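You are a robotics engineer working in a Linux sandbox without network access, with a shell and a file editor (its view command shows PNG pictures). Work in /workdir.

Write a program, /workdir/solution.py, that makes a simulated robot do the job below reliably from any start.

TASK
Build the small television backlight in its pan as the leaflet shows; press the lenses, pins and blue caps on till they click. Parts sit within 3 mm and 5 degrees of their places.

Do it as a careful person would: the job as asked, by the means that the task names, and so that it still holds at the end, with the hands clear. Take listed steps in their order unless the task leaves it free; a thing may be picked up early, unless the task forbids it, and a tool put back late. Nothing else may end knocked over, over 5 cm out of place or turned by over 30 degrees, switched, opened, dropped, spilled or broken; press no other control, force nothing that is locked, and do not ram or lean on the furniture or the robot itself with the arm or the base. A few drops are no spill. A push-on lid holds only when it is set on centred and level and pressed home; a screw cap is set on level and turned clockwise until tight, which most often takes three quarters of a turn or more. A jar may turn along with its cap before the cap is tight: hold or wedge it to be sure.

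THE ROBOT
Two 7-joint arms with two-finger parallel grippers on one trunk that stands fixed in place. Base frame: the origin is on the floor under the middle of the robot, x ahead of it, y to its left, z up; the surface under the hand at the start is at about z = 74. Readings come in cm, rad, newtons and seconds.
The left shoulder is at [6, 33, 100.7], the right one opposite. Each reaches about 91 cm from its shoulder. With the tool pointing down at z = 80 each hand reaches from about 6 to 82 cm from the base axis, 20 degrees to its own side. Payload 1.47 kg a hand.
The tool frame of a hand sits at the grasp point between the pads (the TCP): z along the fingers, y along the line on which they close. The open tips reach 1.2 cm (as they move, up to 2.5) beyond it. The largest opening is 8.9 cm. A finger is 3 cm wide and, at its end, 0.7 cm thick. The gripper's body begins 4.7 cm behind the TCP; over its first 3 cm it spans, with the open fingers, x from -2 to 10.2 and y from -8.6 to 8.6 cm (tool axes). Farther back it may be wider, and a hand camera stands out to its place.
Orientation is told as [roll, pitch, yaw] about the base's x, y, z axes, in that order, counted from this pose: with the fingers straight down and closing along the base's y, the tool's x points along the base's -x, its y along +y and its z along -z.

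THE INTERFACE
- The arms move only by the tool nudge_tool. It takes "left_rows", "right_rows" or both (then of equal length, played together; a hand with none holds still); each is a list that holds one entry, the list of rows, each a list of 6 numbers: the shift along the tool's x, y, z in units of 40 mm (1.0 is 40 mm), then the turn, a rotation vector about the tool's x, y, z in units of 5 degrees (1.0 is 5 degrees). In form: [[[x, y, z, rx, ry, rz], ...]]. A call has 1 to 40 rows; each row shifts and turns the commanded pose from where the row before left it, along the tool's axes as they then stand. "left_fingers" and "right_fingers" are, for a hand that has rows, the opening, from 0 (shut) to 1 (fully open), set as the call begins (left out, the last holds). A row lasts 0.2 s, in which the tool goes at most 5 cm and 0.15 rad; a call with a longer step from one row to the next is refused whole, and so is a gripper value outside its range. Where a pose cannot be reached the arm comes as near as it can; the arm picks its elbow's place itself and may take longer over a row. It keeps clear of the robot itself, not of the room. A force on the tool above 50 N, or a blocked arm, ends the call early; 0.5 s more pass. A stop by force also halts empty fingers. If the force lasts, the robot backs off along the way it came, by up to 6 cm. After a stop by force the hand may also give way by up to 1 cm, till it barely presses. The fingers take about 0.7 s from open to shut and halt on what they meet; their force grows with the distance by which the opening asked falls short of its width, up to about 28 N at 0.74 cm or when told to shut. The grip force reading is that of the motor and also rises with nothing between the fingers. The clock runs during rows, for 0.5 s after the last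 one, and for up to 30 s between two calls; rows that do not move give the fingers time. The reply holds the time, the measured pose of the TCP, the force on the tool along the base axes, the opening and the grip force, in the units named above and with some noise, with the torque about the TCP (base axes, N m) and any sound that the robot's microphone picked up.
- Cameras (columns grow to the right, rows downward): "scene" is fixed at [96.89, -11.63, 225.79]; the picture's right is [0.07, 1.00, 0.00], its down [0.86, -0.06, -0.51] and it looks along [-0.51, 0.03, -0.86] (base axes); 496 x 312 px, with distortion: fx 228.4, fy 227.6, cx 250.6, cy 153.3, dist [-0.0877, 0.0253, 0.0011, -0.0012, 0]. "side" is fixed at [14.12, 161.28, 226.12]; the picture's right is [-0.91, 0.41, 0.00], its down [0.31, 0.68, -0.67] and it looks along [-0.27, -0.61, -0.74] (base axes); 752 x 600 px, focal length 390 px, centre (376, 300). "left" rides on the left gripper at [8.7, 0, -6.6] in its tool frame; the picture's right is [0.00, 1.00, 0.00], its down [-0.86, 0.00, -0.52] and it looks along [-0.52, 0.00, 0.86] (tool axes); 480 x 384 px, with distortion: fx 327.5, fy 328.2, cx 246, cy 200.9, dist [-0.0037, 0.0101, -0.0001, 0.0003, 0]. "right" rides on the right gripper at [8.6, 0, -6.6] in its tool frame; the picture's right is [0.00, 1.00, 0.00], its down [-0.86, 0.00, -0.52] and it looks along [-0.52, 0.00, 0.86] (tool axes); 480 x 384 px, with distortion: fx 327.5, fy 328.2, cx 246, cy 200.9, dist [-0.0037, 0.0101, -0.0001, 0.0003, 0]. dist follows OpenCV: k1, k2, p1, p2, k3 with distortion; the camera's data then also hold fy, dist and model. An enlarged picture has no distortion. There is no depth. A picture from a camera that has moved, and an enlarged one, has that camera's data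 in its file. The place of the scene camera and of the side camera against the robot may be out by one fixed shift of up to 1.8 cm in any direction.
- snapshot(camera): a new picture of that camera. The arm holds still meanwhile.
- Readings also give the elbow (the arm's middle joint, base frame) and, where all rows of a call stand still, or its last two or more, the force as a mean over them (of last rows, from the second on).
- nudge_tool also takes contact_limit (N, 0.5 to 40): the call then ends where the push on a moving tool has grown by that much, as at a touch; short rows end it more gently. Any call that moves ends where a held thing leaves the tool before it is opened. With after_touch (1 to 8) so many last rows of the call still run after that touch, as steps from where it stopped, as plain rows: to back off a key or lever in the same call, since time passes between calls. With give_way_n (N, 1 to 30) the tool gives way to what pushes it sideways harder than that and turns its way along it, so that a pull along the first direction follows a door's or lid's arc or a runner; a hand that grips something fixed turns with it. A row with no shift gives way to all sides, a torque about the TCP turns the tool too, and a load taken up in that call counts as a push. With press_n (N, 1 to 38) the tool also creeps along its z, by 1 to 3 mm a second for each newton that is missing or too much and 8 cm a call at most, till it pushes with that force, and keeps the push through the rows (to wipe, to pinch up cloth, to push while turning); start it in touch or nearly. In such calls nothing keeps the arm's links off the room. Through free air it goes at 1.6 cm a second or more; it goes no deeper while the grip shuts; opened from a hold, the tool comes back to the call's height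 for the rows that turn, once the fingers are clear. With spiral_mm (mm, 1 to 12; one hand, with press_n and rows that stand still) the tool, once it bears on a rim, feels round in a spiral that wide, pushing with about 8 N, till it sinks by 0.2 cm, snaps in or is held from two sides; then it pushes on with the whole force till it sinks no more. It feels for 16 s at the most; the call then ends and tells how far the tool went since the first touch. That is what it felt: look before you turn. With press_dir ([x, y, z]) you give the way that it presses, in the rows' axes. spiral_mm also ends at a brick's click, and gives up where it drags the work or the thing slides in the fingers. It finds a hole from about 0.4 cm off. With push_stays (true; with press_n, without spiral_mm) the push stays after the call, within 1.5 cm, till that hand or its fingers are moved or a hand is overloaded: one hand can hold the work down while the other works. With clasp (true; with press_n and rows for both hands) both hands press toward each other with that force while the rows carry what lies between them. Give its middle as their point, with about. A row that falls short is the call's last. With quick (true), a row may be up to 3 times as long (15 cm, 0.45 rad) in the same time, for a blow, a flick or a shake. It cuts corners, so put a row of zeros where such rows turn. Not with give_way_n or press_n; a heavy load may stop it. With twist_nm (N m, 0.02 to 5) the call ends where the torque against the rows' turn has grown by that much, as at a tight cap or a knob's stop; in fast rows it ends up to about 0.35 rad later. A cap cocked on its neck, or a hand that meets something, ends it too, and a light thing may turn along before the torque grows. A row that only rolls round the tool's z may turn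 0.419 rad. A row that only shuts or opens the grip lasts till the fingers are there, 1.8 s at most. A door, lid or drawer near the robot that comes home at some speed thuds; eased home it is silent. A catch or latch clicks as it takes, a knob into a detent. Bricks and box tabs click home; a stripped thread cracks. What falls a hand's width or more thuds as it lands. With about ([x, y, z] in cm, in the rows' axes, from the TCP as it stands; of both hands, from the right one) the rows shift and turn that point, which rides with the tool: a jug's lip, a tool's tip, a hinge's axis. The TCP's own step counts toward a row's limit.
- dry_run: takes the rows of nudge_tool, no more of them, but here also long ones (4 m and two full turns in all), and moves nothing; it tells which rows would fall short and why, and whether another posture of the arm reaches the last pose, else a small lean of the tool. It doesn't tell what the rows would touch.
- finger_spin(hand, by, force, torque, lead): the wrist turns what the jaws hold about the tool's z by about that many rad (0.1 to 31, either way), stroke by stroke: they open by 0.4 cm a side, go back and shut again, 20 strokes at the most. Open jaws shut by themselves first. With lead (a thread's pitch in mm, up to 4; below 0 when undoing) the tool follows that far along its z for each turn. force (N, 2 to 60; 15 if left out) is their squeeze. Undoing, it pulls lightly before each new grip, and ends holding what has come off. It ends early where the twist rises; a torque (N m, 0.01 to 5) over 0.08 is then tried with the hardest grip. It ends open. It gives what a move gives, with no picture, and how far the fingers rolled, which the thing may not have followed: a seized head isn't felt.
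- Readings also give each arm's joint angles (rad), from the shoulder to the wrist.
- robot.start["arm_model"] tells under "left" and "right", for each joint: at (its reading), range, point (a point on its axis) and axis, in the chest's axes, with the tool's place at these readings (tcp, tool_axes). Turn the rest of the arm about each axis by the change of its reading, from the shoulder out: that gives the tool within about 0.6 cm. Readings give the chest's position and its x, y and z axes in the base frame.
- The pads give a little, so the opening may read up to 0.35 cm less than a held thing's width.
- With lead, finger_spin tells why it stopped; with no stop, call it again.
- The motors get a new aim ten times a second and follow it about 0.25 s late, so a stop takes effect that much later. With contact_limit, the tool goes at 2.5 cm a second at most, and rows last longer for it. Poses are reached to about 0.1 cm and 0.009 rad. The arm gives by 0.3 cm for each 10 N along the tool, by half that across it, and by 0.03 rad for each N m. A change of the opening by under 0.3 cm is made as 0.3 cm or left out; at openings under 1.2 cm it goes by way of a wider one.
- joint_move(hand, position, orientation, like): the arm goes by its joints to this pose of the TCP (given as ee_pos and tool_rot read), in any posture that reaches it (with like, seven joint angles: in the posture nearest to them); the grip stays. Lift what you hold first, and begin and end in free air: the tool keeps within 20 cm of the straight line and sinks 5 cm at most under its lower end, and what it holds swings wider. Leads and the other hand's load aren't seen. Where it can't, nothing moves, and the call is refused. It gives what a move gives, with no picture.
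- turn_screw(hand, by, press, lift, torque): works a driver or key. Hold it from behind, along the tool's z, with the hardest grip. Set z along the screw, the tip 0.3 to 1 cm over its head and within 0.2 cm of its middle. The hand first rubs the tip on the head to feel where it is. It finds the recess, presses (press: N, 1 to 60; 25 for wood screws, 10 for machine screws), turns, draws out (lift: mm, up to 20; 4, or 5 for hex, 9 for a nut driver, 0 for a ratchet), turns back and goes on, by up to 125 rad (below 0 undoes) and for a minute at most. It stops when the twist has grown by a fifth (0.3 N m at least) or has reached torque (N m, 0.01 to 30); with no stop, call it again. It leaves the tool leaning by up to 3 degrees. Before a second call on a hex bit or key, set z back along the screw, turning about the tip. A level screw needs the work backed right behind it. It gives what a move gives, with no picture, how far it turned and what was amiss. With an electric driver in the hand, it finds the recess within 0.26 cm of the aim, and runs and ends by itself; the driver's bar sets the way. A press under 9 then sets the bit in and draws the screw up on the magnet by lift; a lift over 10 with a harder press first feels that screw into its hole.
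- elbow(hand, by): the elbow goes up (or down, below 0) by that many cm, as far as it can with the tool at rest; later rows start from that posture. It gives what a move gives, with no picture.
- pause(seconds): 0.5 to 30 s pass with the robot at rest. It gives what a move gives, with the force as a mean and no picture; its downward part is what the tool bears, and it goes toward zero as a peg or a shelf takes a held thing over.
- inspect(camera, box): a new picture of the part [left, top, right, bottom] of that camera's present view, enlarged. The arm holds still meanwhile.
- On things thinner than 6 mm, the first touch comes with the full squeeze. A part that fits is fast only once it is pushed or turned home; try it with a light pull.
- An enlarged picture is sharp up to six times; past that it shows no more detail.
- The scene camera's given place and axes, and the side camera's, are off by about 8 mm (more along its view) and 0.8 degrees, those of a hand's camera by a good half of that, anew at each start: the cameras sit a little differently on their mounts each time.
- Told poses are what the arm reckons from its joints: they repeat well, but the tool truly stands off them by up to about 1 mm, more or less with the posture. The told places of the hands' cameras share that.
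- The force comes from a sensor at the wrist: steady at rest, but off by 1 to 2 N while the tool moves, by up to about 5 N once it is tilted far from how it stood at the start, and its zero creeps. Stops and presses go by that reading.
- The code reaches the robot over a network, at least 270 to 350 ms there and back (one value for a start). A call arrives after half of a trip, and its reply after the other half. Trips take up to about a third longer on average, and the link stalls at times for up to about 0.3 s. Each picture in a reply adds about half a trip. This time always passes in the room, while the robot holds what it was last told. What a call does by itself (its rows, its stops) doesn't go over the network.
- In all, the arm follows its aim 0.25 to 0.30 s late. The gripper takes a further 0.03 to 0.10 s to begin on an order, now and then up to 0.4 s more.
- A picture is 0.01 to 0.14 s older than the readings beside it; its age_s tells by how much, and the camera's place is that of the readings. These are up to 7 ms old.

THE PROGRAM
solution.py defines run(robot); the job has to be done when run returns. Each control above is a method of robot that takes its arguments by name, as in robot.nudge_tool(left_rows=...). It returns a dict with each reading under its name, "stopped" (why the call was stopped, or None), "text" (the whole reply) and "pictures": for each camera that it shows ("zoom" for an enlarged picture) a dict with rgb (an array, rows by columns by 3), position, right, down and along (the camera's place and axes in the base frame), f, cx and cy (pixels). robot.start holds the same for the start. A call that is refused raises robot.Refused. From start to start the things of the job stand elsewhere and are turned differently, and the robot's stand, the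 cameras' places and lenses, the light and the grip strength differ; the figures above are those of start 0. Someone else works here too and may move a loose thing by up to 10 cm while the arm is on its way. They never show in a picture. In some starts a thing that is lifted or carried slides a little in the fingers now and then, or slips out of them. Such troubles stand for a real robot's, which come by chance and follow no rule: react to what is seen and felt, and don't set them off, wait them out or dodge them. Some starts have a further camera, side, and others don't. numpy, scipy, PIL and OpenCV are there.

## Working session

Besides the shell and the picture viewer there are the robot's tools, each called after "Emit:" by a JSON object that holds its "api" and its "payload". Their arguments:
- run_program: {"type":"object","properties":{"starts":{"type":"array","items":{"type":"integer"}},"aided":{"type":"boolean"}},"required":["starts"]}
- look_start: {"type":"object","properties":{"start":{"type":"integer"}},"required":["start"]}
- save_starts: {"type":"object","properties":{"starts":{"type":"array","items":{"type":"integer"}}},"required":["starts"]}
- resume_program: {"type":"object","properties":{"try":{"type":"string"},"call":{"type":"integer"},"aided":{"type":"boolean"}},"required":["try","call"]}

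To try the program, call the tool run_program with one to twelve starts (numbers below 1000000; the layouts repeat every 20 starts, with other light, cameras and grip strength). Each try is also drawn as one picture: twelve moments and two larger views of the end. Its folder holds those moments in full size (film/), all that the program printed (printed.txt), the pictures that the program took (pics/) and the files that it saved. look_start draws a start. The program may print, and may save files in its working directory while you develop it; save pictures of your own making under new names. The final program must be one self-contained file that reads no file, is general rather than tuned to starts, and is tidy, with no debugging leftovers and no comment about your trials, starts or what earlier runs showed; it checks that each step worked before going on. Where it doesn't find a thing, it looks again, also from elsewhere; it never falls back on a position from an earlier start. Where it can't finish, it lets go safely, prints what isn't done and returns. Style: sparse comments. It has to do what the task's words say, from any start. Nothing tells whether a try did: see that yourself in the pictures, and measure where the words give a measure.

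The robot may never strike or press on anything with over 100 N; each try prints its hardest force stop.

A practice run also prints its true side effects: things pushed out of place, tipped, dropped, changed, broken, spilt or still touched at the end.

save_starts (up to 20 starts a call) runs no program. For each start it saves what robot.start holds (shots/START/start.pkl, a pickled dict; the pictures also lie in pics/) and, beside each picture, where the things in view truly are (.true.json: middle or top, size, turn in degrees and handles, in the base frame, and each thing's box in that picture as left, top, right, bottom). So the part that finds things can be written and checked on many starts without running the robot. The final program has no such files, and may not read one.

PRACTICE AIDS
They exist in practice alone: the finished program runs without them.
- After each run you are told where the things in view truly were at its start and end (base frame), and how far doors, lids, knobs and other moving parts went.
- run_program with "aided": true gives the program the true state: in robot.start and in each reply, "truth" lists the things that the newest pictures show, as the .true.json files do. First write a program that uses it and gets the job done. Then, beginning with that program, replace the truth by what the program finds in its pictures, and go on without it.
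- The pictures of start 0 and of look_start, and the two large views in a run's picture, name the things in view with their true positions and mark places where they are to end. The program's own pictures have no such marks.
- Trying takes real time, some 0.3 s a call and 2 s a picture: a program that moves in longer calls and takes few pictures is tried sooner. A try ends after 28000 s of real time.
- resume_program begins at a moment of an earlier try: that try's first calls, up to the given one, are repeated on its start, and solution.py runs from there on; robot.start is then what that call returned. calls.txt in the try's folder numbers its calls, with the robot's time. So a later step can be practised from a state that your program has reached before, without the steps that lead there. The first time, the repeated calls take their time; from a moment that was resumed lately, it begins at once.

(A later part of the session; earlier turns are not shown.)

```bash
cd /workdir && cat src/10_geometry.py src/20_view.py src/22_edges.py
```

```text
"""Builds the small television backlight: strips, lenses, reflector, pins, diffuser, frame, caps."""
import copy
import functools
import itertools

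import cv2
import numpy as np
from scipy.optimize import least_squares
from scipy.spatial.transform import Rotation

UP = np.array([0.0, 0.0, 1.0])
EX, EY = np.array([1.0, 0.0, 0.0]), np.array([0.0, 1.0, 0.0])


def vec(*a):
    return np.array(a, float)


def unit(v):
    return v / (np.linalg.norm(v, axis=-1, keepdims=True) + 1e-12)


def norm(v):
    return float(np.linalg.norm(v))


def turn(rotvec):
    return cv2.Rodrigues(np.asarray(rotvec, float))[0]


def rotvec_of(rot):
    return Rotation.from_matrix(rot).as_rotvec()


def rot_x(deg):
    return turn(EX * np.radians(deg))


def rot_y(deg):
    return turn(EY * np.radians(deg))


def rot_z(deg):
    return turn(UP * np.radians(deg))


def wrap(deg, period=360.0):
    return (deg + period / 2) % period - period / 2


def heading(v):
    return float(np.degrees(np.arctan2(v[1], v[0])))


def angle(a, b):
    return float(np.degrees(np.arccos(np.clip(unit(a) @ unit(b), -1, 1))))


def flat(v):
    return vec(v[0], v[1], 0.0)


def aim(az, tilt=0.0, roll=0.0):
    """Tool axes with the camera side facing azimuth az; a positive tilt raises that side."""
    return rot_z(az) @ np.diag([1.0, -1.0, -1.0]) @ rot_y(tilt) @ rot_x(roll)


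def upright(axis):
    """The smallest rotation that takes z to axis."""
    k = np.cross(UP, axis)
    if norm(k) < 1e-6:
        return np.eye(3) if axis[2] > 0 else rot_x(180)
    return turn(unit(k) * np.radians(angle(UP, axis)))


class Pose:
    score = 1.0

    def __init__(self, p=(0, 0, 0), rot=None):
        self.p = np.array(p, float)
        self.R = np.eye(3) if rot is None else np.array(rot, float)

    def __call__(self, points):
        return np.asarray(points, float) @ self.R.T + self.p

    def __matmul__(self, other):
        return Pose(self(other.p), self.R @ other.R)

    def inv(self):
        return Pose(-self.R.T @ self.p, self.R.T)

    def shifted(self, d):
        return Pose(self.p + d, self.R)

    def stepped(self, x):
        return Pose(self.p + x[:3], turn(x[3:6]) @ self.R)

    @property
    def yaw(self):
        return heading(self.R[:, 0])

    @property
    def axis(self):
        return self.R[:, 2]


def lying(x, y, z, yaw=0.0):
    return Pose((x, y, z), rot_z(yaw))


def box_points(low, high, step):
    """Points on the faces of a box."""
    axes = [np.linspace(a, b, max(2, int(np.ceil((b - a) / step)) + 1)) for a, b in zip(low, high)]
    grid = np.stack(np.meshgrid(*axes, indexing="ij"), -1).reshape(-1, 3)
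    return grid[np.any(np.isclose(grid, low) | np.isclose(grid, high), axis=1)]
class View:
    """A picture with its camera; pose maps camera axes (right, down, along) to the base frame."""

    def __init__(self, pic, fix=None):
        self.rgb = np.ascontiguousarray(pic["rgb"][..., :3])
        self.f = vec(pic["f"], pic.get("fy") or pic["f"])
        self.c = vec(pic["cx"], pic["cy"]) - 0.5
        dist = pic.get("dist")
        self.dist = np.zeros(5) if dist is None else np.array(dist, float)
        axes = np.array([pic["right"], pic["down"], pic["along"]], float).T
        self.told = Pose(pic["position"], Rotation.from_matrix(axes).as_matrix())
        self.pose = self.told if fix is None else self.told @ fix
        self.size = vec(self.rgb.shape[1], self.rgb.shape[0])
        self.hidden = np.zeros(self.rgb.shape[:2], np.uint8)
        self.blurs = {}

    def pixels(self, q):
        xy = q[..., :2] / np.maximum(q[..., 2:], 1e-3)
        if self.dist.any():
            k1, k2, p1, p2, _ = self.dist
            x, y = xy[..., 0], xy[..., 1]
            r2 = np.minimum(x * x + y * y, 2.0)
            radial = 1 + k1 * r2 + k2 * r2 * r2
            xy = np.stack([x * radial + 2 * p1 * x * y + p2 * (r2 + 2 * x * x),
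                           y * radial + p1 * (r2 + 2 * y * y) + 2 * p2 * x * y], -1)
        return xy * self.f + self.c

    def project(self, points):
        return self.pixels((np.asarray(points, float) - self.pose.p) @ self.pose.R)

    def rays(self, uv):
        uv = np.asarray(uv, float)
        q = np.concatenate([(uv - self.c) / self.f, np.ones(uv.shape[:-1] + (1,))], -1)
        for _ in range(3 if self.dist.any() else 0):
            q[..., :2] += (uv - self.pixels(q)) / self.f
        return unit(q @ self.pose.R.T)

    def at_height(self, uv, z):
        d = self.rays(uv)
        return self.pose.p + d * ((z - self.pose.p[2]) / np.minimum(d[..., 2:], -1e-3))

    def holds(self, uv, margin=0.0):
        inside = np.all((uv >= margin) & (uv <= self.size - 1 - margin), axis=-1)
        k = np.clip(np.round(uv), 0, self.size - 1).astype(int)
        return inside & (self.hidden[k[..., 1], k[..., 0]] == 0)

    def cover(self, points):
        """Leaves out what lies behind the hull of these points."""
        uv = np.round(np.clip(self.project(points), -9e3, 9e3)).astype(np.int32)
        cv2.fillConvexPoly(self.hidden, cv2.convexHull(uv), 1)

    def sample(self, uv, blur=0.0):
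        blur = round(blur, 1)
        if blur not in self.blurs:
            image = self.rgb.astype(np.float32)
            self.blurs[blur] = cv2.GaussianBlur(image, (0, 0), blur) if blur else image
        uv = np.clip(uv, -5, 2000).astype(np.float32)
        grid = uv.reshape(len(uv), -1, 2)
        out = cv2.remap(self.blurs[blur], grid, None, cv2.INTER_LINEAR, borderMode=cv2.BORDER_REPLICATE)
        return out.reshape(uv.shape[:-1] + (3,))
# An edge sample is a row: point, tangent, side (1 where brighter on the left, seen from above;
# -1 where darker; 0 where either) and the way it has to face to be seen.
def line(a, b, side=1, facing=(0, 0, 0), step=0.3):
    a, b = np.array(a, float), np.array(b, float)
    n = max(2, int(round(norm(b - a) / step)))
    points = a + (b - a) * ((np.arange(n) + 0.5) / n)[:, None]
    return np.hstack([points, np.tile(np.r_[unit(b - a), side, facing], (n, 1))])


def loop(corners, z, side=1, step=0.3):
    pairs = zip(corners, list(corners[1:]) + [corners[0]])
    return np.vstack([line((*a, z), (*b, z), side, step=step) for a, b in pairs])


def oblong(a, b, x=0.0, y=0.0):
    return [(x - a, y - b), (x + a, y - b), (x + a, y + b), (x - a, y + b)]


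def ring(x, y, z, r, side=1, n=16):
    a = np.arange(n) * 2 * np.pi / n
    c, s, o = np.cos(a), np.sin(a), np.zeros(n)
    return np.c_[x + r * c, y + r * s, o + z, -s, c, o, o + side, o, o, o]


class Shape:
    def __init__(self, *parts):
        self.rows = np.vstack(parts)

    def edges(self, eye):
        return self.rows[np.sum((eye - self.rows[:, :3]) * self.rows[:, 7:], axis=1) >= 0]


class Trace:
    """The contrast across each edge sample of a shape as seen in one view."""

    def __init__(self, view, rel, shape, reach):
        rows = shape.edges(rel.inv().p)
        q = rel(rows[:, :3])
        uv = view.pixels(q)
        keep = view.holds(uv, 2) & (q[:, 2] > 2)
        self.view, self.total = view, len(rows)
        self.rows, self.uv, q = rows[keep], uv[keep], q[keep]
        self.count = len(self.rows)
        if not self.count:
            return
        along = unit(view.pixels(q + 0.01 * self.rows[:, 3:6] @ rel.R.T) - self.uv)
        self.normal = np.c_[along[:, 1], -along[:, 0]]
        self.scale = view.f[0] / np.median(q[:, 2])
        self.step = max(0.5, reach * self.scale / 16)
        half = int(max(reach * self.scale, 2.0) / self.step) + 2
        self.offsets = np.arange(-half + 1, half) * self.step
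        blur = max(0.7, 0.8 * self.step, view.f[0] / 1300)
        across = np.arange(-half, half + 1)[None, :, None] * self.step * self.normal[:, None]
        profile = sum(view.sample(self.uv[:, None] + across + k * blur * along[:, None], blur)
                      for k in (-1.5, 0, 1.5)) / 3
        slope = (profile[:, 2:] - profile[:, :-2]) * (1.25 * np.hypot(blur, 0.7) / self.step)
        side = self.rows[:, 6:7]
        self.contrast = np.where(side == 0, np.sqrt(np.mean(slope ** 2, axis=2)),
                                 np.maximum(side * (slope @ vec(0.5, 0.35, 0.15)), 0))
        g = np.pad(self.contrast, ((0, 0), (1, 1)), constant_values=1e3)
        before, here, after = g[:, :-2], g[:, 1:-1], g[:, 2:]
        peak = (here > before) & (here >= after)
        bend = np.where(peak, before - 2 * here + after, -1.0)
        self.at = self.offsets + peak * self.step * 0.5 * (before - after) / bend
        self.strength = peak * here ** 2 / (here ** 2 + 12.0 ** 2) * (here / (here.max(1, keepdims=True) + 1e-6)) ** 0.3

    def shift(self, rel):
        return np.sum((self.view.pixels(rel(self.rows[:, :3])) - self.uv) * self.normal, axis=1)

    def nearest(self, shift, width):
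        miss = self.at - shift[:, None]
        pull = self.strength * np.exp(-0.5 * (miss / width) ** 2)
        k = np.arange(self.count), pull.argmax(1)
        return miss[k], pull[k]

    def votes(self, shifts, width):
        near = np.exp(-0.5 * ((self.offsets[:, None] - self.offsets) / width) ** 2)
        field = (self.strength[:, :, None] * near).max(1)
        k = np.round((shifts - self.offsets[0]) / self.step).astype(int)
        inside = (k >= 0) & (k < len(self.offsets))
        return np.sum(inside * field[np.arange(self.count)[:, None], np.clip(k, 0, len(self.offsets) - 1)], axis=0)


def align(scene, spread, reaches, tries=0):
    """Finds the x that lays the shapes of scene(x), a list of (view, shape-to-camera pose, shape), on their edges."""
    spread = np.array(spread, float)
    free = np.flatnonzero(spread)
    x, cover = np.zeros(len(spread)), np.diag(spread[free] ** 2)
    rng = np.random.default_rng(0)
    for level, reach in enumerate(reaches):
        traces = [Trace(view, rel, shape, reach) for view, rel, shape in scene(x)]
        used = [k for k, t in enumerate(traces) if t.count]
        if not used:
            return x, traces, spread
        nudged = [scene(x + 1e-3 * spread[j] * np.eye(len(x))[j]) for j in free]
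        slopes = {k: np.stack([traces[k].shift(s[k][1]) for s in nudged], 1) / (1e-3 * spread[free]) for k in used}
        step, widths = np.zeros(len(free)), (0.5, 0.35, 0.25, 0.25)
        prior = 1 / spread[free] ** 2
        if tries and level < max(1, len(reaches) - 1):
            moves = np.vstack([slopes[k] / (0.6 * reach * traces[k].scale) for k in used])
            scatter = np.linalg.cholesky(np.linalg.inv(moves.T @ moves * len(free) / len(moves) + np.diag(prior)))
            best = step[:, None]
            for shrink in (1.0, 0.5, 0.25):
                trials = np.hstack([best, np.repeat(best, tries // best.shape[1], 1)])
                trials[:, best.shape[1]:] += shrink * scatter @ rng.normal(size=trials[:, best.shape[1]:].shape)
                votes = sum(traces[k].votes(slopes[k] @ trials, max(1.0, (0.07 + 0.1 * shrink) * reach * traces[k].scale))
                            for k in used)
                best = trials[:, np.argsort(-votes * np.exp(-0.01 * prior @ (x[free, None] + trials) ** 2))[:6]]
            step, widths = best[:, 0], (0.2, 0.15, 0.12)
        for width in widths:
            info = np.diag(prior)
            pull = -info @ (x[free] + step)
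            for k in used:
                t, slope = traces[k], slopes[k]
                miss, weight = t.nearest(slope @ step, max(0.8, width * reach * t.scale))
                weight = weight / max(0.7, 0.02 * t.scale, 0.1 * reach * t.scale) ** 2
                info += slope.T @ (slope * weight[:, None])
                pull += slope.T @ (weight * miss)
            cover = np.linalg.inv(info)
            step = step + cover @ pull
        x[free] += step
    error = np.zeros(len(x))
    error[free] = np.sqrt(np.diag(cover))
    return x, [Trace(view, rel, shape, 0.12) for view, rel, shape in scene(x)], error


def support(traces):
    """The share of the edge samples in view that lie on an edge, and the share that is in view."""
    hits = sum(t.nearest(np.zeros(t.count), max(0.9, 0.035 * t.scale))[1].sum() for t in traces if t.count)
    count = sum(t.count for t in traces)
    return hits / max(count, 1), max([t.count / max(t.total, 1) for t in traces], default=0.0)


def fit(views, shape, pose, spread, reaches=(0.5, 0.2, 0.1), tries=600, axes=Pose()):
    """The pose, told in these axes, near the given one that suits the views; spread is its leeway in cm and degrees."""
    spread = np.r_[spread[:3], np.radians(spread[3:])]
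    eyes = [v.pose.inv() @ axes for v in views]
    x, traces, error = align(lambda x: [(v, e @ pose.stepped(x), shape) for v, e in zip(views, eyes)],
                             spread, reaches, tries)
    found = pose.stepped(x)
    found.score, found.seen = support(traces)
    found.error = np.r_[error[:3], np.degrees(error[3:])]
    return found


class Revolved:
    """A round part; its profile lists (radius, height) from the bottom up. Of a plain one only the outline counts."""

    def __init__(self, profile, plain):
        self.r, self.z = np.array(profile, float).T
        self.steps = np.arange(-2.19 if plain else 0.03, 2.2, 0.06)
        self.rows = np.vstack([ring(0, 0, z, r, 0, max(10, int(56 * r))) for r, z in profile])

    def inside(self, points):
        z = points[..., 2]
        limit = np.interp(z, self.z + 1e-4 * np.arange(len(self.z)), self.r) - 0.012
        return (np.hypot(points[..., 0], points[..., 1]) < limit) & (z > self.z[0] + 0.01) & (z < self.z[-1] - 0.01)

    def edges(self, eye):
        rows = [self.rows]
        for r0, r1, z0, z1 in zip(self.r, self.r[1:], self.z, self.z[1:]):
            if z1 - z0 < 0.14:
                continue
            c = (r0 + (r1 - r0) / (z1 - z0) * (eye[2] - z0)) / (np.hypot(eye[0], eye[1]) + 1e-6)
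            for a in np.arctan2(eye[1], eye[0]) + np.arccos(c) * vec(-1, 1) if abs(c) < 1 else ():
                out = vec(np.cos(a), np.sin(a), 0)
                rows.append(line(r0 * out + z0 * UP, r1 * out + z1 * UP, 0, step=0.1))
        rows = np.vstack(rows)
        ahead = rows[:, None, :3] + unit(eye - rows[:, :3])[:, None] * self.steps[:, None]
        return rows[~self.inside(ahead).any(1)]


class Clear(Revolved):
    """A round part that shows rings (radius, height, side) through itself: some from above, others from below."""

    def __init__(self, profile, above, below):
        super().__init__(profile, True)
        self.above, self.below = [np.vstack([ring(0, 0, z, r, side, 32) for r, z, side in rings]) for rings in (above, below)]

    def edges(self, eye):
        rise = unit(eye)[2]
        return np.vstack([super().edges(eye)] + [rings for rings, way in ((self.above, 1), (self.below, -1)) if way * rise > 0.4])
```

```bash
cd /workdir && cat src/24_parts.py src/25_heights.py
```

```text
FLOOR, BED, SOCKET, RIM, POST_TOP = 0.3, 0.55, 0.8, 2.7, 4.7
BEDS = (-6.4, 0.0, 6.4)
LEDS = [(u, v) for u in BEDS for v in (-2.7, 2.7)]
PEGS = [(u, v) for u in BEDS for v in (-4.5, 4.5)]
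SOCKETS = [(-3.2, 0.0), (3.2, 0.0)]
POSTS = [(u, v) for u in (-10.6, 10.6) for v in (-6.6, 6.6)]
STANDS = [(u, v) for u in (-10.0, -6.0, -2.0) for v in (-2.5, 2.5)]


def slab(a, b, z, x=0.0, y=0.0):
    """Points that cover a level oblong."""
    u, v = np.meshgrid(np.linspace(-a, a, int(a / 0.035) + 2), np.linspace(-b, b, int(b / 0.035) + 2))
    return np.c_[u.ravel() + x, v.ravel() + y, np.zeros(u.size) + z]


@functools.lru_cache(None)
def disc(r, z, x=0.0, y=0.0):
    points = slab(r, r, z)
    return points[np.hypot(points[:, 0], points[:, 1]) <= r] + (x, y, 0)


def border(a, b, width, z):
    points = slab(a, b, z)
    return points[(np.abs(points[:, 0]) >= a - width) | (np.abs(points[:, 1]) >= b - width)]


def spun(profile):
    heights = np.arange(profile[0][1], profile[-1][1] + 0.01, 0.06)
    radii = np.interp(heights, [z + 1e-4 * k for k, (_, z) in enumerate(profile)], [r for r, _ in profile])
    return np.vstack([disc(r + 0.02, z) for r, z in zip(radii, heights)])


def walls(corners, low, high):
    """The outline that upright walls show; what they bound lies to the left of the way round the corners."""
    rows = []
    for a, b in zip(corners, corners[1:] + corners[:1]):
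        out = unit(np.cross(vec(*b, 0) - vec(*a, 0), UP))
        rows += [line((*a, high), (*b, high), 0, -out), line((*a, low), (*b, low), 0, out)]
    return np.vstack(rows)


class Kind:
    """A kind of thing: its edges, points that cover it, and the height at which it is searched for."""

    def __init__(self, name, shape, solid, level=0.0, period=180):
        self.name, self.shape, self.solid, self.level, self.period = name, shape, np.vstack(solid), level, period
        self.hull = box_points(self.solid.min(0) * vec(1, 1, 0) + min(0, self.solid[:, 2].min()) * UP, self.solid.max(0), 99)
        self.middle = self.hull.mean(0)
        self.round = isinstance(shape, Revolved)
        rows = shape.rows[:, :3]
        self.underside = rows if self.round else np.vstack([rows, self.solid[::max(7, len(self.solid) // 300)]]) * vec(1, 1, 0)


def round_kind(name, profile, plain=False):
    return Kind(name, Revolved(profile, plain), [spun(profile)], profile[-1][1] / 2)


def reflector_solid():
    points = slab(9.87, 5.87, 0)
    inside = np.minimum(9.87 - np.abs(points[:, 0]), 5.87 - np.abs(points[:, 1]))
    points[:, 2] = np.clip(2.0 - 2.05 * inside, 0.1, 1.78)
    return points


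def diffuser_outline():
    half = [(-10.3, -7.12), (10.3, -7.12), (10.3, -6.3), (11.12, -6.3), (11.12, -1.22), (13.32, -1.22),
            (13.32, 1.22), (11.12, 1.22), (11.12, 6.3), (10.3, 6.3)]
    return half + [(-x, -y) for x, y in half]


RIM_EDGES = np.vstack([loop(oblong(11.27, 7.27), RIM - 0.01), loop(oblong(10.01, 6.01), RIM - 0.01, -1)])
BED_EDGES = np.vstack([loop(oblong(0.51, 5.0, u), BED - 0.01) for u in BEDS]
                      + [ring(u, v, SOCKET, 0.21, -1, 8) for u, v in SOCKETS])
PAN = Kind("pan", Shape(RIM_EDGES, BED_EDGES),
           [slab(10, 6, FLOOR), border(11.3, 7.3, 1.3, RIM)] + [slab(0.5, 5.0, BED, u) for u in BEDS]
           + [disc(0.6, SOCKET, *p) for p in SOCKETS] + [disc(0.18, 1.1, *p) for p in PEGS]
           + [disc(0.27, POST_TOP, *p) for p in POSTS], RIM)
STRIP = Kind("strip", Shape(loop(oblong(5.096, 0.896), 0.16, step=0.25),
                            *[ring(u, 0, 0.16, 0.23, -1, 8) for u in (-4.5, 4.5)],
                            *[ring(u, 0, 0.17, 0.21, 0, 8) for u in (-1.2, 1.2)],
                            *[ring(u, 0, 0.2, 0.245, 0, 8) for u in (-2.7, 2.7)]),
             [slab(5.1, 0.9, 0.16), disc(0.25, 0.3, -2.7), disc(0.25, 0.3, 2.7)], 0.8)
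REFLECTOR = Kind("reflector", Shape(loop(oblong(9.87, 5.87), 1.77),
                                    *[ring(u, v, 0.11, 1.01, 0, 20) for u, v in LEDS],
                                    *[ring(u, v, 0.11, 0.35, -1, 8) for u, v in PEGS],
                                    *[ring(u, v, 0.11, 0.31, -1, 8) for u, v in SOCKETS]),
                 [reflector_solid()], 1.77)
DIFFUSER = Kind("diffuser", Shape(loop(diffuser_outline(), 0.15, step=0.25)),
                [slab(11.1, 6.3, 0.2), slab(10.3, 7.1, 0.2), slab(13.3, 1.2, 0.2)], 2.15)
BLOCK = Kind("block under the diffuser", DIFFUSER.shape, [slab(9.5, 5.5, 0.0)])
FRAME = Kind("frame", Shape(walls(oblong(11.4, 7.4), 0.01, 0.88), walls(oblong(9.8, 5.8)[::-1], 0.01, 0.88),
                            *[ring(u, v, 0.88, 0.3, -1, 10) for u, v in POSTS]), [border(11.4, 7.4, 1.6, 0.9)], 0.87)
BOARD = Kind("peg board", Shape(loop(oblong(12.46, 4.97), 0.78), *[ring(2.0, v, 1.1, 0.65, -1, 12) for v in (-2.5, 2.5)],
                                *[ring(u, v, 0.96, 0.2, -1, 5) for u in (6.0, 10.0) for v in (-2.5, 2.5)]),
             [slab(12.5, 5, 0.8)] + [disc(0.65, 1.4, *p) for p in STANDS + [(2.0, -2.5), (2.0, 2.5)]]
             + [disc(0.2, 1.5, u, v) for u in (6.0, 10.0) for v in (-2.5, 2.5)], 0.8, 360)
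REST = Kind("strip rest", Shape(loop(oblong(7.96, 4.96), 0.72), *[loop(oblong(7.46, 0.36, 0, v), 1.52) for v in (-4.0, 4.0)]),
            [slab(8, 5, 0.8)] + [slab(7.5, 0.37, 1.6, 0, v) for v in (-4.0, 4.0)], 0.8)
LENS_PROFILE = [(0.88, 0.0), (0.88, 0.6), (0.72, 0.79)]
LENS = Kind("lens", Clear(LENS_PROFILE, [(0.88, 0.6, 0), (0.88, 0.0, 0), (0.38, 0.03, 1), (0.29, 0.23, 1)],
                          [(0.88, 0.6, 0), (0.88, 0.0, 0), (0.48, 0.85, 1), (0.32, 0.1, 1)]), [spun(LENS_PROFILE)], 0.4)
CAP = round_kind("cap", [(0.65, 0.0), (0.65, 1.08), (0.54, 1.19)], plain=True)
PIN_PROFILE = [(0.096, -0.48), (0.2, -0.33), (0.2, 0.0), (0.7, 0.0), (0.7, 0.13), (0.42, 0.13), (0.42, 1.07),
               (0.39, 1.07), (0.07, 1.72)]
PIN, PIN_HEAD, PIN_FOOT = [round_kind("pin", part) for part in (PIN_PROFILE, PIN_PROFILE[3:], PIN_PROFILE[:5])]
STRIP_FRONT = Shape(STRIP.shape.rows * vec(1, 1, 1, 1, 1, 1, 0, 1, 1, 1))
STRIP_BACK = Shape(STRIP_FRONT.rows[:-32])
OVERTURN = Pose(0.16 * UP, rot_x(180))


def exposed(kind, rot):
    """What shows of a part: an upright pin hangs in a gap by its flange."""
    if kind is PIN and abs(rot[2, 2]) > 0.97:
        return PIN_HEAD if rot[2, 2] > 0 else PIN_FOOT
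    return kind
AREA = (vec(30.0, -82.0), vec(100.0, 56.0))
CELL = 0.1


def grid(step, z):
    x, y = np.meshgrid(*[a + step * np.arange(round((b - a) / step)) for a, b in zip(*AREA)], indexing="ij")
    return np.stack([x, y, np.full_like(x, z)], -1)


def cells(points):
    last = np.round((AREA[1] - AREA[0]) / CELL) - 1
    k = np.clip(np.round((np.asarray(points)[..., :2] - AREA[0]) / CELL), 0, last).astype(int)
    return k[..., 0], k[..., 1]


def swell(field, radius):
    return cv2.dilate(field, cv2.getStructuringElement(cv2.MORPH_ELLIPSE, (2 * int(round(radius / CELL)) + 1,) * 2))


class Thing:
    def __init__(self, kind, pose):
        self.kind, self.pose = kind, pose
        self.seat = None
        self.views, self.missed, self.tries = [], [], 0
        self.measured = self.cramped = False

    @property
    def middle(self):
        return self.pose(self.kind.middle)


class Heights:
    """How high things stand over each spot of the bench."""

    def __init__(self, ground, things):
        self.z = ground.copy()
        for thing in things:
            points = thing.pose(thing.kind.solid)
            tops = np.maximum(points[:, 2], ground[cells(points)] + 0.08)
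            np.maximum.at(self.z, cells(points), tops.astype(np.float32))
        self.close, self.wide = swell(self.z, 0.1), swell(self.z, 0.7)

    def at(self, points):
        return self.z[cells(points)]

    def gap(self, points, wide=False):
        return float(np.min(points[:, 2] - (self.wide if wide else self.close)[cells(points)]))

    def shade(self, view, table):
        """The pixels of a view that show something standing on the bench."""
        h, w = view.rgb.shape[:2]
        rays = view.rays(np.stack(np.meshgrid(np.arange(0.5, w, 2), np.arange(0.5, h, 2)), -1))
        mask = np.zeros(rays.shape[:2], bool)
        for z in table + vec(0.04, 0.7, 1.2, 1.7, 2.15, 2.65, 3.7, 4.6):
            mask |= self.close[cells(view.pose.p + rays * (z - view.pose.p[2]) / np.minimum(rays[..., 2:], -1e-3))] >= z
        return cv2.resize(cv2.dilate(mask.astype(np.uint8), np.ones((2, 2), np.uint8)), (w, h)) > 0
```

```bash
cd /workdir && cat src/26_survey.py src/28_bench.py
```

```text
def plan_views(views, step, z, blur=0.0):
    """Each view laid flat at height z: its colours, where it has any, and where it looks the most steeply."""
    points = grid(step, z)
    layers, slants = [], []
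    for view in views:
        uv = view.project(points)
        valid = view.holds(uv, 1) & ((points - view.pose.p) @ view.pose.axis > 5)
        valid = cv2.erode(valid.astype(np.uint8), np.ones((5, 5), np.uint8)) > 0
        layers.append((view.sample(uv, blur), valid))
        slants.append(np.where(valid, np.linalg.norm((points - view.pose.p)[..., :2], axis=-1), 1e3))
    steepest = np.argmin(slants, axis=0)
    return [(image, valid, valid & (steepest == k)) for k, (image, valid) in enumerate(layers)]


def peaks(score, radius, count, floor):
    score = score.astype(np.float32)
    top = (score >= cv2.dilate(score, np.ones((2 * radius + 1,) * 2, np.uint8))) & (score > floor)
    return sorted(map(tuple, np.argwhere(top)), key=lambda k: -score[k])[:count]


def outlines(views, kind, table, count, hue=(0.5, 0.35, 0.15), step=0.2):
    """Places and turns at which the kind's outline shows best in this hue."""
    z = table + kind.level
    slope = np.zeros(grid(step, z).shape[:2] + (2,), np.float32)
    for image, _, mine in plan_views(views, step, z, 0.8):
        grey = image @ np.float32(hue)
        slope[mine] = np.stack([cv2.Sobel(grey, cv2.CV_32F, *d, scale=0.25) for d in ((0, 1), (1, 0))], -1)[mine]
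    slope /= np.sqrt(np.sum(slope ** 2, -1, keepdims=True) + 8.0 ** 2)
    ways = [np.maximum(slope @ np.float32([np.cos(a), np.sin(a)]), 0) ** 4 for a in np.arange(24) * np.pi / 12]
    ways += [np.maximum(ways[k], ways[(k + 12) % 24]) for k in range(24)]
    pad, (nx, ny) = int(16 / step), slope.shape[:2]
    ways = [np.pad(cv2.blur(cv2.dilate(w, np.ones((3, 3), np.uint8)), (3, 3)), pad) for w in ways]
    rows = kind.shape.edges(1e3 * UP)
    rows = rows[::max(1, len(rows) // 90)]
    best, turns = np.zeros((nx, ny), np.float32), np.zeros((nx, ny))
    for yaw in np.arange(0, kind.period, 3.0):
        cells = np.round(rows[:, :3] @ rot_z(yaw).T / step).astype(int) + pad
        bins = np.round((np.degrees(np.arctan2(rows[:, 4], rows[:, 3])) + yaw + np.where(rows[:, 6] < 0, -90, 90)) / 15)
        score = np.zeros((nx, ny), np.float32)
        for (i, j, _), k in zip(cells, bins.astype(int) % 24 + 24 * (rows[:, 6] == 0)):
            score += ways[k][i:i + nx, j:j + ny]
        turns[score > best] = yaw
        best = np.maximum(best, score)
    return [lying(*(AREA[0] + step * np.array(k)), table, turns[k]) for k in peaks(best / len(rows), 4, count, 0.2)]


def showing(views, kind, pose, count=4):
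    """The views that show the most of a thing, the nearest first."""
    corners = pose(np.vstack([kind.hull, kind.middle]))
    shares = [np.mean(v.holds(v.project(corners))) for v in views]
    order = sorted(range(len(views)), key=lambda k: norm(views[k].pose.p - pose.p) - 20 * shares[k])
    return [views[k] for k in order if shares[k] > 0.3][:count]


def find_large(views, kind, table, taken=()):
    """The best fit of a large kind, away from the places that others have taken."""
    found = []
    for guess in [g for g in outlines(views, kind, table, 16) if all(norm(flat(g.p - p)) > 6 for p in taken)][:6]:
        for base in (2.0, 0.0) if kind is DIFFUSER else (0.0,):
            near = showing(views, kind, guess.shifted(base * UP))
            if near:
                p = near[0].at_height(near[0].project(guess.p + kind.level * UP), table + kind.level - (kind is DIFFUSER) * (2 - base))
                found.append(fit(near, kind.shape, Pose(flat(p) + (table + base) * UP, guess.R),
                                 (0.5, 0.5, 0.1, 0.4, 0.4, 2.5), (0.9, 0.35, 0.15)))
    return sorted([pose for pose in found if pose.score > 0.5 and pose.seen > 0.4], key=lambda pose: -pose.score)[:1]


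YELLOW, BLUE, WHITE = vec(0.5, 0.5, -1.0), vec(-1.0, 0.0, 1.0), vec(0.55, 0.0, 0.45)


def spots(view, hue, radius, z, floor, spare=0, skip=None):
    """Pixels that stand out in this hue against a ring round them, of which so many twelfths may be alike."""
    scale = view.f[0] / norm(view.at_height(view.c, z) - view.pose.p)
    shrink = min(1.0, 10.0 / (radius * scale))
    image = cv2.resize(view.rgb, None, fx=shrink, fy=shrink, interpolation=cv2.INTER_AREA)
    r = radius * scale * shrink
    field = cv2.GaussianBlur(np.log(image.astype(np.float32) + 10) @ np.float32(hue), (0, 0), 0.12 * r)
    pad, (h, w) = int(r) + 1, field.shape
    if skip is not None and not skip.all():
        skip = cv2.resize(skip.astype(np.uint8), (w, h)) > 0
        field[skip] = np.median(field[~skip])
    wide = np.pad(field, pad, mode="edge")
    offsets = [np.round(pad + r * vec(np.cos(a), np.sin(a))).astype(int) for a in np.arange(12) * np.pi / 6]
    excess = field - np.sort([wide[i:i + h, j:j + w] for i, j in offsets], axis=0)[-1 - spare]
    score = cv2.GaussianBlur(np.maximum(excess, 0), (0, 0), 0.15 * r)
    found = [((vec(j, i) + 0.5) / shrink - 0.5, float(score[i, j])) for i, j in peaks(score, int(0.4 * r), 60, floor)]
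    return [(uv, strength) for uv, strength in found if view.holds(uv, 2)]


def circles(view, radius, z, floor):
    """Pixels round which an edge, however faint, runs at this radius."""
    r = radius * view.f[0] / norm(view.at_height(view.c, z) - view.pose.p)
    grey = cv2.GaussianBlur(np.log(view.rgb.astype(np.float32) + 30).mean(2), (0, 0), 0.7)
    slope = np.stack([cv2.Sobel(grey, cv2.CV_32F, *d) for d in ((1, 0), (0, 1))], -1)
    size = np.linalg.norm(slope, axis=-1, keepdims=True)
    slope /= np.hypot(size, 1.5 * np.median(size) + 0.01)
    pad, (h, w), score = int(1.2 * r) + 1, grey.shape, 0
    for way in ring(0, 0, 0, 1, n=24)[:, :2].astype(np.float32):
        across = np.pad((slope @ way) ** 12, pad)
        corners = np.round(pad + r * np.outer((0.93, 1.0, 1.07), way)).astype(int)
        score = score + np.max([across[i:i + h, j:j + w] for j, i in corners], axis=0) / 24
    return [(vec(j, i), float(score[i, j])) for i, j in peaks(score, int(0.6 * r), 30, floor) if view.holds(vec(j, i), 2)]


def tint(views, points, hue):
    """The mean hue at each of the points, over the views that show it."""
    total, count = 0, 0
    for view in views:
        uv = view.project(points)
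        total = total + np.log(view.sample(uv[None], 0.5)[0] + 10) @ hue * view.holds(uv)
        count = count + view.holds(uv)
    return np.where(count > 0, total / np.maximum(count, 1), np.nan)


def lit(views, pose):
    """How many of a strip's two LEDs stand out in yellow."""
    yellow = tint(views, pose([(u + d, 0, 0.25) for u in (-2.7, 2.7) for d in (0, -0.7, 0.7)]), YELLOW).reshape(2, 3)
    return int(np.sum(yellow[:, 0] - np.fmax(yellow[:, 1], yellow[:, 2]) > 0.2))


def shows_back(views, pose):
    """Whether a plain cream band lies here, unlike the ground on either side of it."""
    bands = [tint(views, pose([(u, v, 0.16) for u in np.arange(-4, 4.1, 0.2)]), YELLOW) for v in (0, -0.6, 0.6, -1.35, 1.35)]
    own, seen = np.fmax(bands[1], bands[2]), np.isfinite(bands[0] + bands[1] + bands[2])
    steps = [np.nanmedian(np.r_[bands[0] - side, 0]) for side in bands[3:]]
    return (seen.sum() > 22 and np.sum(bands[0] - own > 0.2) < 2 and np.median(own[seen]) > -0.1
            and all(step > 0.05 or step < -0.15 for step in steps))


def led_pairs(views, table):
    guesses = []
    for view in views:
        leds = [(view.at_height(uv, table + 1.0), s) for uv, s in spots(view, YELLOW, 0.55, table + 1.0, 0.15, 1)]
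        for k, (a, first) in enumerate(leds):
            for b, second in leds[:k]:
                if 4.2 < norm(b - a) < 6.2:
                    guess = Pose((a + b) / 2, rot_z(heading(b - a)))
                    guess.score, guess.view = min(first, second), view
                    guesses.append(guess)
    return distinct(guesses, 0.6, 8)


def find_strips(views, table):
    guesses = led_pairs(views, table)
    for guess in outlines(views, STRIP, table, 12):
        guess = guess.shifted(STRIP.level * UP)
        guesses += [guess] if showing(views, STRIP, guess) else []
    found = []
    for guess in guesses:
        near = showing(views, STRIP, guess, 3) or [guess.view]
        source, fits = getattr(guess, "view", near[0]), []
        for z in (0.0, 0.7, 1.5):
            p = source.at_height(source.project(guess.p), table + z + 0.2) - 0.2 * UP
            pose = fit(near, STRIP.shape, Pose(p, guess.R), (0.3, 0.3, 0.4, 10, 10, 3), (0.7, 0.35, 0.2, 0.12))
            pose.lit = lit(near, pose)
            if pose.lit and pose.p[2] > table - 0.4 and pose.score > 0.7 - 0.2 * pose.lit:
                pose.score += 0.3 * (pose.lit - 2)
                fits.append(pose)
        found += fits
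    sure = distinct([pose for pose in found if pose.lit == 2], 1.0, 15)
    return distinct(sure + [p for p in found if all(norm(flat(p.p - q.p)) > 2.2 for q in sure)], 1.0, 15)


def find_overturned_strips(views, table):
    found = []
    for guess in outlines(views, STRIP, table, 10, 4 * YELLOW) + outlines(views, STRIP, table, 10):
        near = showing(views, STRIP, guess, 3)
        for z in (0.1, 0.8, 1.7) if near else ():
            p = near[0].at_height(near[0].project(guess.p + STRIP.level * UP), table + z + 0.2) - 0.2 * UP
            pose = fit(near, STRIP_BACK, Pose(p, guess.R), (0.4, 0.4, 0.4, 10, 10, 3), (0.8, 0.35, 0.2, 0.12))
            if pose.score > 0.55 and pose.p[2] > table - 0.4 and shows_back(near, pose):
                found.append(overturned(pose))
    return distinct(found, 2.5)


def overturned(pose):
    other = pose @ OVERTURN
    other.score = pose.score
    return other


def find_covered_strips(views, table, heights):
    """Strips of which only a part shows between other things."""
    open_views = [copy.copy(view) for view in views]
    for view in open_views:
        view.hidden = view.hidden | heights.shade(view, table)
    found = []
    for guess in outlines(views, STRIP, table, 60):
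        near = showing(open_views, STRIP, guess, 3)
        if near and np.mean(heights.at(guess(STRIP.solid)) > table + 0.05) < 0.75:
            pose = fit(near, STRIP.shape, guess, (0.5, 0.5, 0.05, 1, 1, 3), (0.9, 0.35, 0.15))
            middle, sides = [pose([(u, v, 0.16) for u in np.arange(-5, 5, 0.3) for v in (-half, half)]) for half in (0.55, 1.3)]
            steps = tint(near, middle, WHITE) - tint(near, sides, WHITE)
            cream = (steps > 0.25) & (tint(near, middle, YELLOW) > -0.1)
            if pose.score > 0.55 and cream.sum() > max(12, 0.8 * np.isfinite(steps).sum()):
                found.append(pose)
    return distinct(found, 2.0)


def distinct(poses, apart, turned=180):
    kept = []
    for pose in sorted(poses, key=lambda p: -p.score):
        if all(norm(flat(pose.p - q.p)) > apart or abs(wrap(pose.yaw - q.yaw, 180)) > turned for q in kept):
            kept.append(pose)
    return kept


def bare_bench(views, table):
    """Where some view shows the bench's own colour, which has less red than anything that stands on it."""
    bare = np.zeros(grid(2 * CELL, table).shape[:2], bool)
    for image, valid, _ in plan_views(views, 2 * CELL, table, 1.0):
        red = np.log((image[..., 0] + 10) / (image[..., 1] + 10))
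        if valid.any():
            bare |= valid & (red < np.percentile(red[valid], 15) + 0.11) & (image[..., 1] > 35)
    return cv2.resize(bare.astype(np.uint8), None, fx=2, fy=2, interpolation=cv2.INTER_NEAREST)


def stances(kind):
    """Turns from which to start the fit of a round part."""
    leans = {PIN: (0, 40, 75, 106, 180), LENS: (0, 25, 55, 90, 125, 155, 180), CAP: (0, 90, 180)}[kind]
    return [rot_z(az) @ rot_y(lean) for lean in leans for az in (range(0, 360, 30) if lean % 180 else (0,))]


def resting(kind, rot, point, z):
    """The pose with the part's middle over the point and its lowest spot at height z."""
    r, h = exposed(kind, rot).shape.r, exposed(kind, rot).shape.z
    low = np.min(h * rot[2, 2] - r * np.sqrt(max(0.0, 1 - rot[2, 2] ** 2)))
    return Pose(vec(*(point - rot @ kind.middle)[:2], z - low), rot)


def silhouette(view, kind, pose):
    mask = np.zeros(view.rgb.shape[:2], np.uint8)
    rings = [view.project(pose(ring(0, 0, z, r)[:, :3])) for r, z in zip(kind.shape.r, kind.shape.z)]
    for a, b in zip(rings, rings[1:]):
        cv2.fillConvexPoly(mask, cv2.convexHull(np.round(np.clip(8 * np.vstack([a, b]), -3e4, 3e4)).astype(np.int32)), 1, shift=3)
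    return mask


def overlap(views, kind, pose):
    """How well the part's silhouette matches a patch of its own colour; white in the shade shows by its want of blue."""
    shares = []
    for view in views:
        inside = silhouette(view, exposed(kind, pose.R), pose)
        reach = int(0.4 * view.f[0] / norm(pose.p - view.pose.p)) + 1
        about = cv2.dilate(inside, np.ones((2 * reach + 1,) * 2, np.uint8)) > view.hidden
        inside = inside[about] > 0
        if inside.sum() > 20 and (~inside).sum() > 20:
            values = np.log(view.rgb[about] + 10.0) @ np.transpose([BLUE] if kind is CAP else [WHITE, -BLUE])
            own, other = np.percentile(values[inside], 60, axis=0), np.median(values[~inside], axis=0)
            patch = values > other + np.maximum(0.4 * (own - other), 0.08)
            shares.append(np.max(patch[inside].sum(0) / (inside.sum() + patch[~inside].sum(0))))
    return float(np.mean(shares)) if shares else 0.0


def likeness(views, kind, pose):
    """How sure a fit of a round part is; a clear lens on a white ground shows by its edges alone."""
    patch = overlap(views, kind, pose)
    return float(np.sqrt(pose.score * (max(patch, pose.score) if kind is LENS and pale(views, pose(kind.middle)) else patch)))


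def pale(views, point):
    """Whether the spot is about as bright as the brightest round it, as a hole or the bench is not."""
    inside, outside = [tint(views, point + ring(0, 0, 0, r)[:, :3], WHITE) for r in (0.6, 1.25)]
    return np.nanmedian(np.r_[inside, -9]) > np.nanpercentile(np.r_[outside, -9], 70) - 0.3


def fit_round(views, kind, point, base, known=None):
    """The best pose of a round part that the first view shows at this point, resting at about this height."""
    uv, fits = views[0].project(point), []
    for rot in stances(kind):
        shown = exposed(kind, rot)
        pose = resting(kind, rot, point, base)
        pose = resting(kind, rot, views[0].at_height(uv, pose(shown.middle)[2]), base)
        lean = 0.5 if abs(rot[2, 2]) > 0.99 else 8.0
        fits.append(fit(views[:2], shown.shape, pose, (0.2, 0.2, 0.1, lean, lean, 10), (0.45, 0.2), 120))
    fits = sorted(fits, key=lambda f: -f.score)[:5] + ([] if known is None else [known])
    fits = [fit(views, exposed(kind, f.R).shape, f, (0.1, 0.1, 0.1, 3, 3, 5), (0.2, 0.1), 120) for f in fits]
    for pose in fits:
        pose.score = likeness(views, kind, pose)
    return max(fits, key=lambda f: f.score)


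def sighted(view, uv, heights, table):
    """The middle of a round part that shows at this pixel and rests on what is known to stand there."""
    ray = view.at_height(np.tile(uv, (40, 1)), table + 0.6 + np.linspace(3.9, 0, 40)[:, None])
    return ray[np.argmax(np.r_[ray[:-1, 2] - 0.6 <= heights.at(ray[:-1]), True])]


def round_guesses(views, kind, heights, table, shaded):
    """Spots that have a round kind's size and hue, the clearest first; shaded leaves out what is known."""
    guesses = []
    hue, radius = (BLUE, 1.15) if kind is CAP else (WHITE, 1.5)
    for view in views:
        skip = (view.hidden > 0) | (shaded and heights.shade(view, table))
        for uv, strength in spots(view, hue, radius, table + 0.6, 0.14, 3, skip):
            guess = Pose(view.at_height(uv, table + 0.6) if shaded else sighted(view, uv, heights, table))
            guess.score, guess.view = strength, view
            guesses.append(guess)
    return distinct(guesses, 0.8)


def faint_lenses(views, heights, table):
    """Where a lens may lie on a white ground; only a close look can tell."""
    seen = [(sighted(view, uv, heights, table), score, view) for view in views for uv, score in circles(view, 0.9, table + 1.2, 0.36)]
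    guesses = []
    for point, score, view in seen:
        guess = Pose(point - 0.6 * UP)
        guess.score = 0.3 + 0.3 * score + 0.05 * min(2, sum(v is not view and norm(flat(p - point)) < 0.6 for p, _, v in seen))
        if guess.score > 0.5 and pale([view], point):
            guesses.append(guess)
    return distinct(guesses, 0.8)


def find_on_stands(views, board):
    """The lenses that sit on their stands on the peg board."""
    found = []
    for u, v in STANDS + [(2.0, -2.5), (2.0, 2.5)]:
        guess = Pose(board((u, v, 1.4)))
        near = showing(views, LENS, guess, 3)
        pose = fit(near, LENS.shape, guess, (0.2, 0.2, 0.05, 0, 0, 0), (0.35, 0.15)) if near else None
        if pose and overlap(near, LENS, pose) > 0.5:
            found.append(pose)
    return found
COUNTS = {PAN: 1, BOARD: 1, REST: 1, DIFFUSER: 1, FRAME: 1, REFLECTOR: 1, STRIP: 3, LENS: 6, PIN: 2, CAP: 4}


class Bench:
    """What is known of the work top and of the things on it."""

    def __init__(self, table):
        self.table = table
        self.things, self.doubtful = [], []
        self.bare, self.covered = np.zeros((2,) + grid(CELL, 0).shape[:2], np.uint8)
        self.level = np.full(self.bare.shape, table, np.float32)
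        self.ground = self.level

    def all(self, kind):
        return [t for t in self.things if t.kind is kind]

    def loose(self, kind):
        return [t for t in self.all(kind) if t.seat is None]

    def missing(self, kind):
        return COUNTS[kind] - len(self.all(kind))

    @property
    def pan(self):
        return self.all(PAN)[0]

    def move_pan(self, pose):
        self.pan.pose = pose
        for thing in self.things:
            if thing.seat is not None:
                thing.pose = pose @ thing.seat

    def heights(self, *without):
        return Heights(self.ground, [t for t in self.things if t not in without])

    @property
    def known(self):
        return self.bare | swell(self.covered, 1.2)

    @property
    def top(self):
        """Where there is bench to bear a thing."""
        return self.bare | (1 - swell(1 - swell(self.bare | self.covered, 1.0), 1.0)) & self.known

    def chart(self, views):
        """Takes whatever is neither bare bench nor a known thing, and lies behind the front edge, as an obstacle."""
        self.bare |= bare_bench(views, self.table)
        self.covered |= Heights(self.level, self.things).z > self.table
        known = self.known
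        strange = (1 - known) & np.maximum.accumulate(known, axis=0)
        strange = swell(1 - swell(1 - strange, 1.3), 1.3)
        depth = cv2.distanceTransform(strange, cv2.DIST_L2, 3) * CELL
        self.ground = self.level + strange * np.minimum(1.5 + 2.5 * depth, 12.0)

    def add(self, kind, poses):
        for pose in sorted(poses, key=lambda p: -p.score):
            thing = Thing(kind, pose)
            others = [t.middle for t in self.things if t.kind is kind or t.kind.round and kind.round]
            if kind is STRIP:
                others += [t.pose((u, 0, 0)) for t in self.all(kind) if t.seat is not None
                           and abs(wrap(t.pose.yaw - pose.yaw, 180)) < 10 for u in np.arange(-6.0, 6.1)]
            if self.missing(kind) > 0 and all(norm(flat(thing.middle - p)) > 0.9 for p in others):
                self.things.append(thing)
                if kind is DIFFUSER and pose.p[2] > self.table + 1 and not self.all(BLOCK):
                    self.things.append(Thing(BLOCK, pose))

    def forget(self, thing):
        """Gives up a thing that isn't at its place; what shows there counts for less from now on."""
        self.things.remove(thing)
        if not thing.measured:
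            self.doubtful.append((thing.kind, thing.middle))

    def failures(self, kind, point, within=1.5):
        return sum(k is kind and norm(flat(point - p)) < within for k, p in self.doubtful)

    def find(self, views, kind, thorough=False, about=None):
        """Adds the things of a kind that the views show; thorough also looks on and under other things."""
        if self.missing(kind) <= 0:
            return
        if kind.round:
            if kind is LENS and self.all(BOARD):
                self.add(kind, find_on_stands(views, self.all(BOARD)[0].pose))
            found = self.find_round(views, kind, True, about) if self.missing(kind) > 0 else []
            if thorough and sum(pose.score > 0.68 for pose in found) < self.missing(kind):
                found += self.find_round(views, kind, False, about)
            self.add(kind, found)
        elif kind is STRIP:
            for search in (find_strips, find_overturned_strips, functools.partial(find_covered_strips, heights=self.heights())):
                if self.missing(kind) > 0:
                    self.add(kind, [pose for pose in search(views, self.table) if self.failures(kind, pose.p, 4.0) < 2])
        else:
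            taken = [t.pose.p for t in self.things if COUNTS.get(t.kind) == 1 and not (thorough and t.kind is PAN)]
            self.add(kind, find_large(views, kind, self.table, [] if thorough else taken))

    def find_round(self, views, kind, shaded, about):
        heights = Heights(self.level, self.things)
        placed = [t.middle for t in self.things if t.kind.round and (t.kind is kind or t.kind is not LENS or t.seat is None)]
        known, strange = self.known, self.ground > self.level
        apart = lambda pose: 0.0 if about is None else norm(flat(pose.p - about))

        def likely(guess):
            round_it = cells(guess(ring(0, 0, 0, 1.6)[:, :3]))
            return known[round_it].mean() > 0.4 and strange[round_it].mean() < 0.2 and all(norm(flat(guess.p - p)) > 0.9 for p in placed)

        guesses = filter(likely, round_guesses(views, kind, heights, self.table, shaded))
        found = list(filter(likely, faint_lenses(views, heights, self.table))) if kind is LENS and not shaded else []
        for guess in sorted(guesses, key=lambda g: -g.score / (8 + apart(g)))[:10 if shaded else 20]:
            near = [guess.view] + [v for v in showing(views, kind, guess, 3) if v is not guess.view][:2]
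            pose = fit_round(near, kind, guess.p, guess.p[2] - 0.6)
            pose.score -= 0.1 * (np.ptp(heights.at(pose(kind.middle) + disc(0.4, 0.0))) > 0.7)
            found.append(pose)
        for pose in found:
            pose.score -= 0.1 * self.failures(kind, pose(kind.middle)) + 0.005 * apart(pose)
        return [pose for pose in found if pose.score + 0.005 * apart(pose) > 0.5]
```

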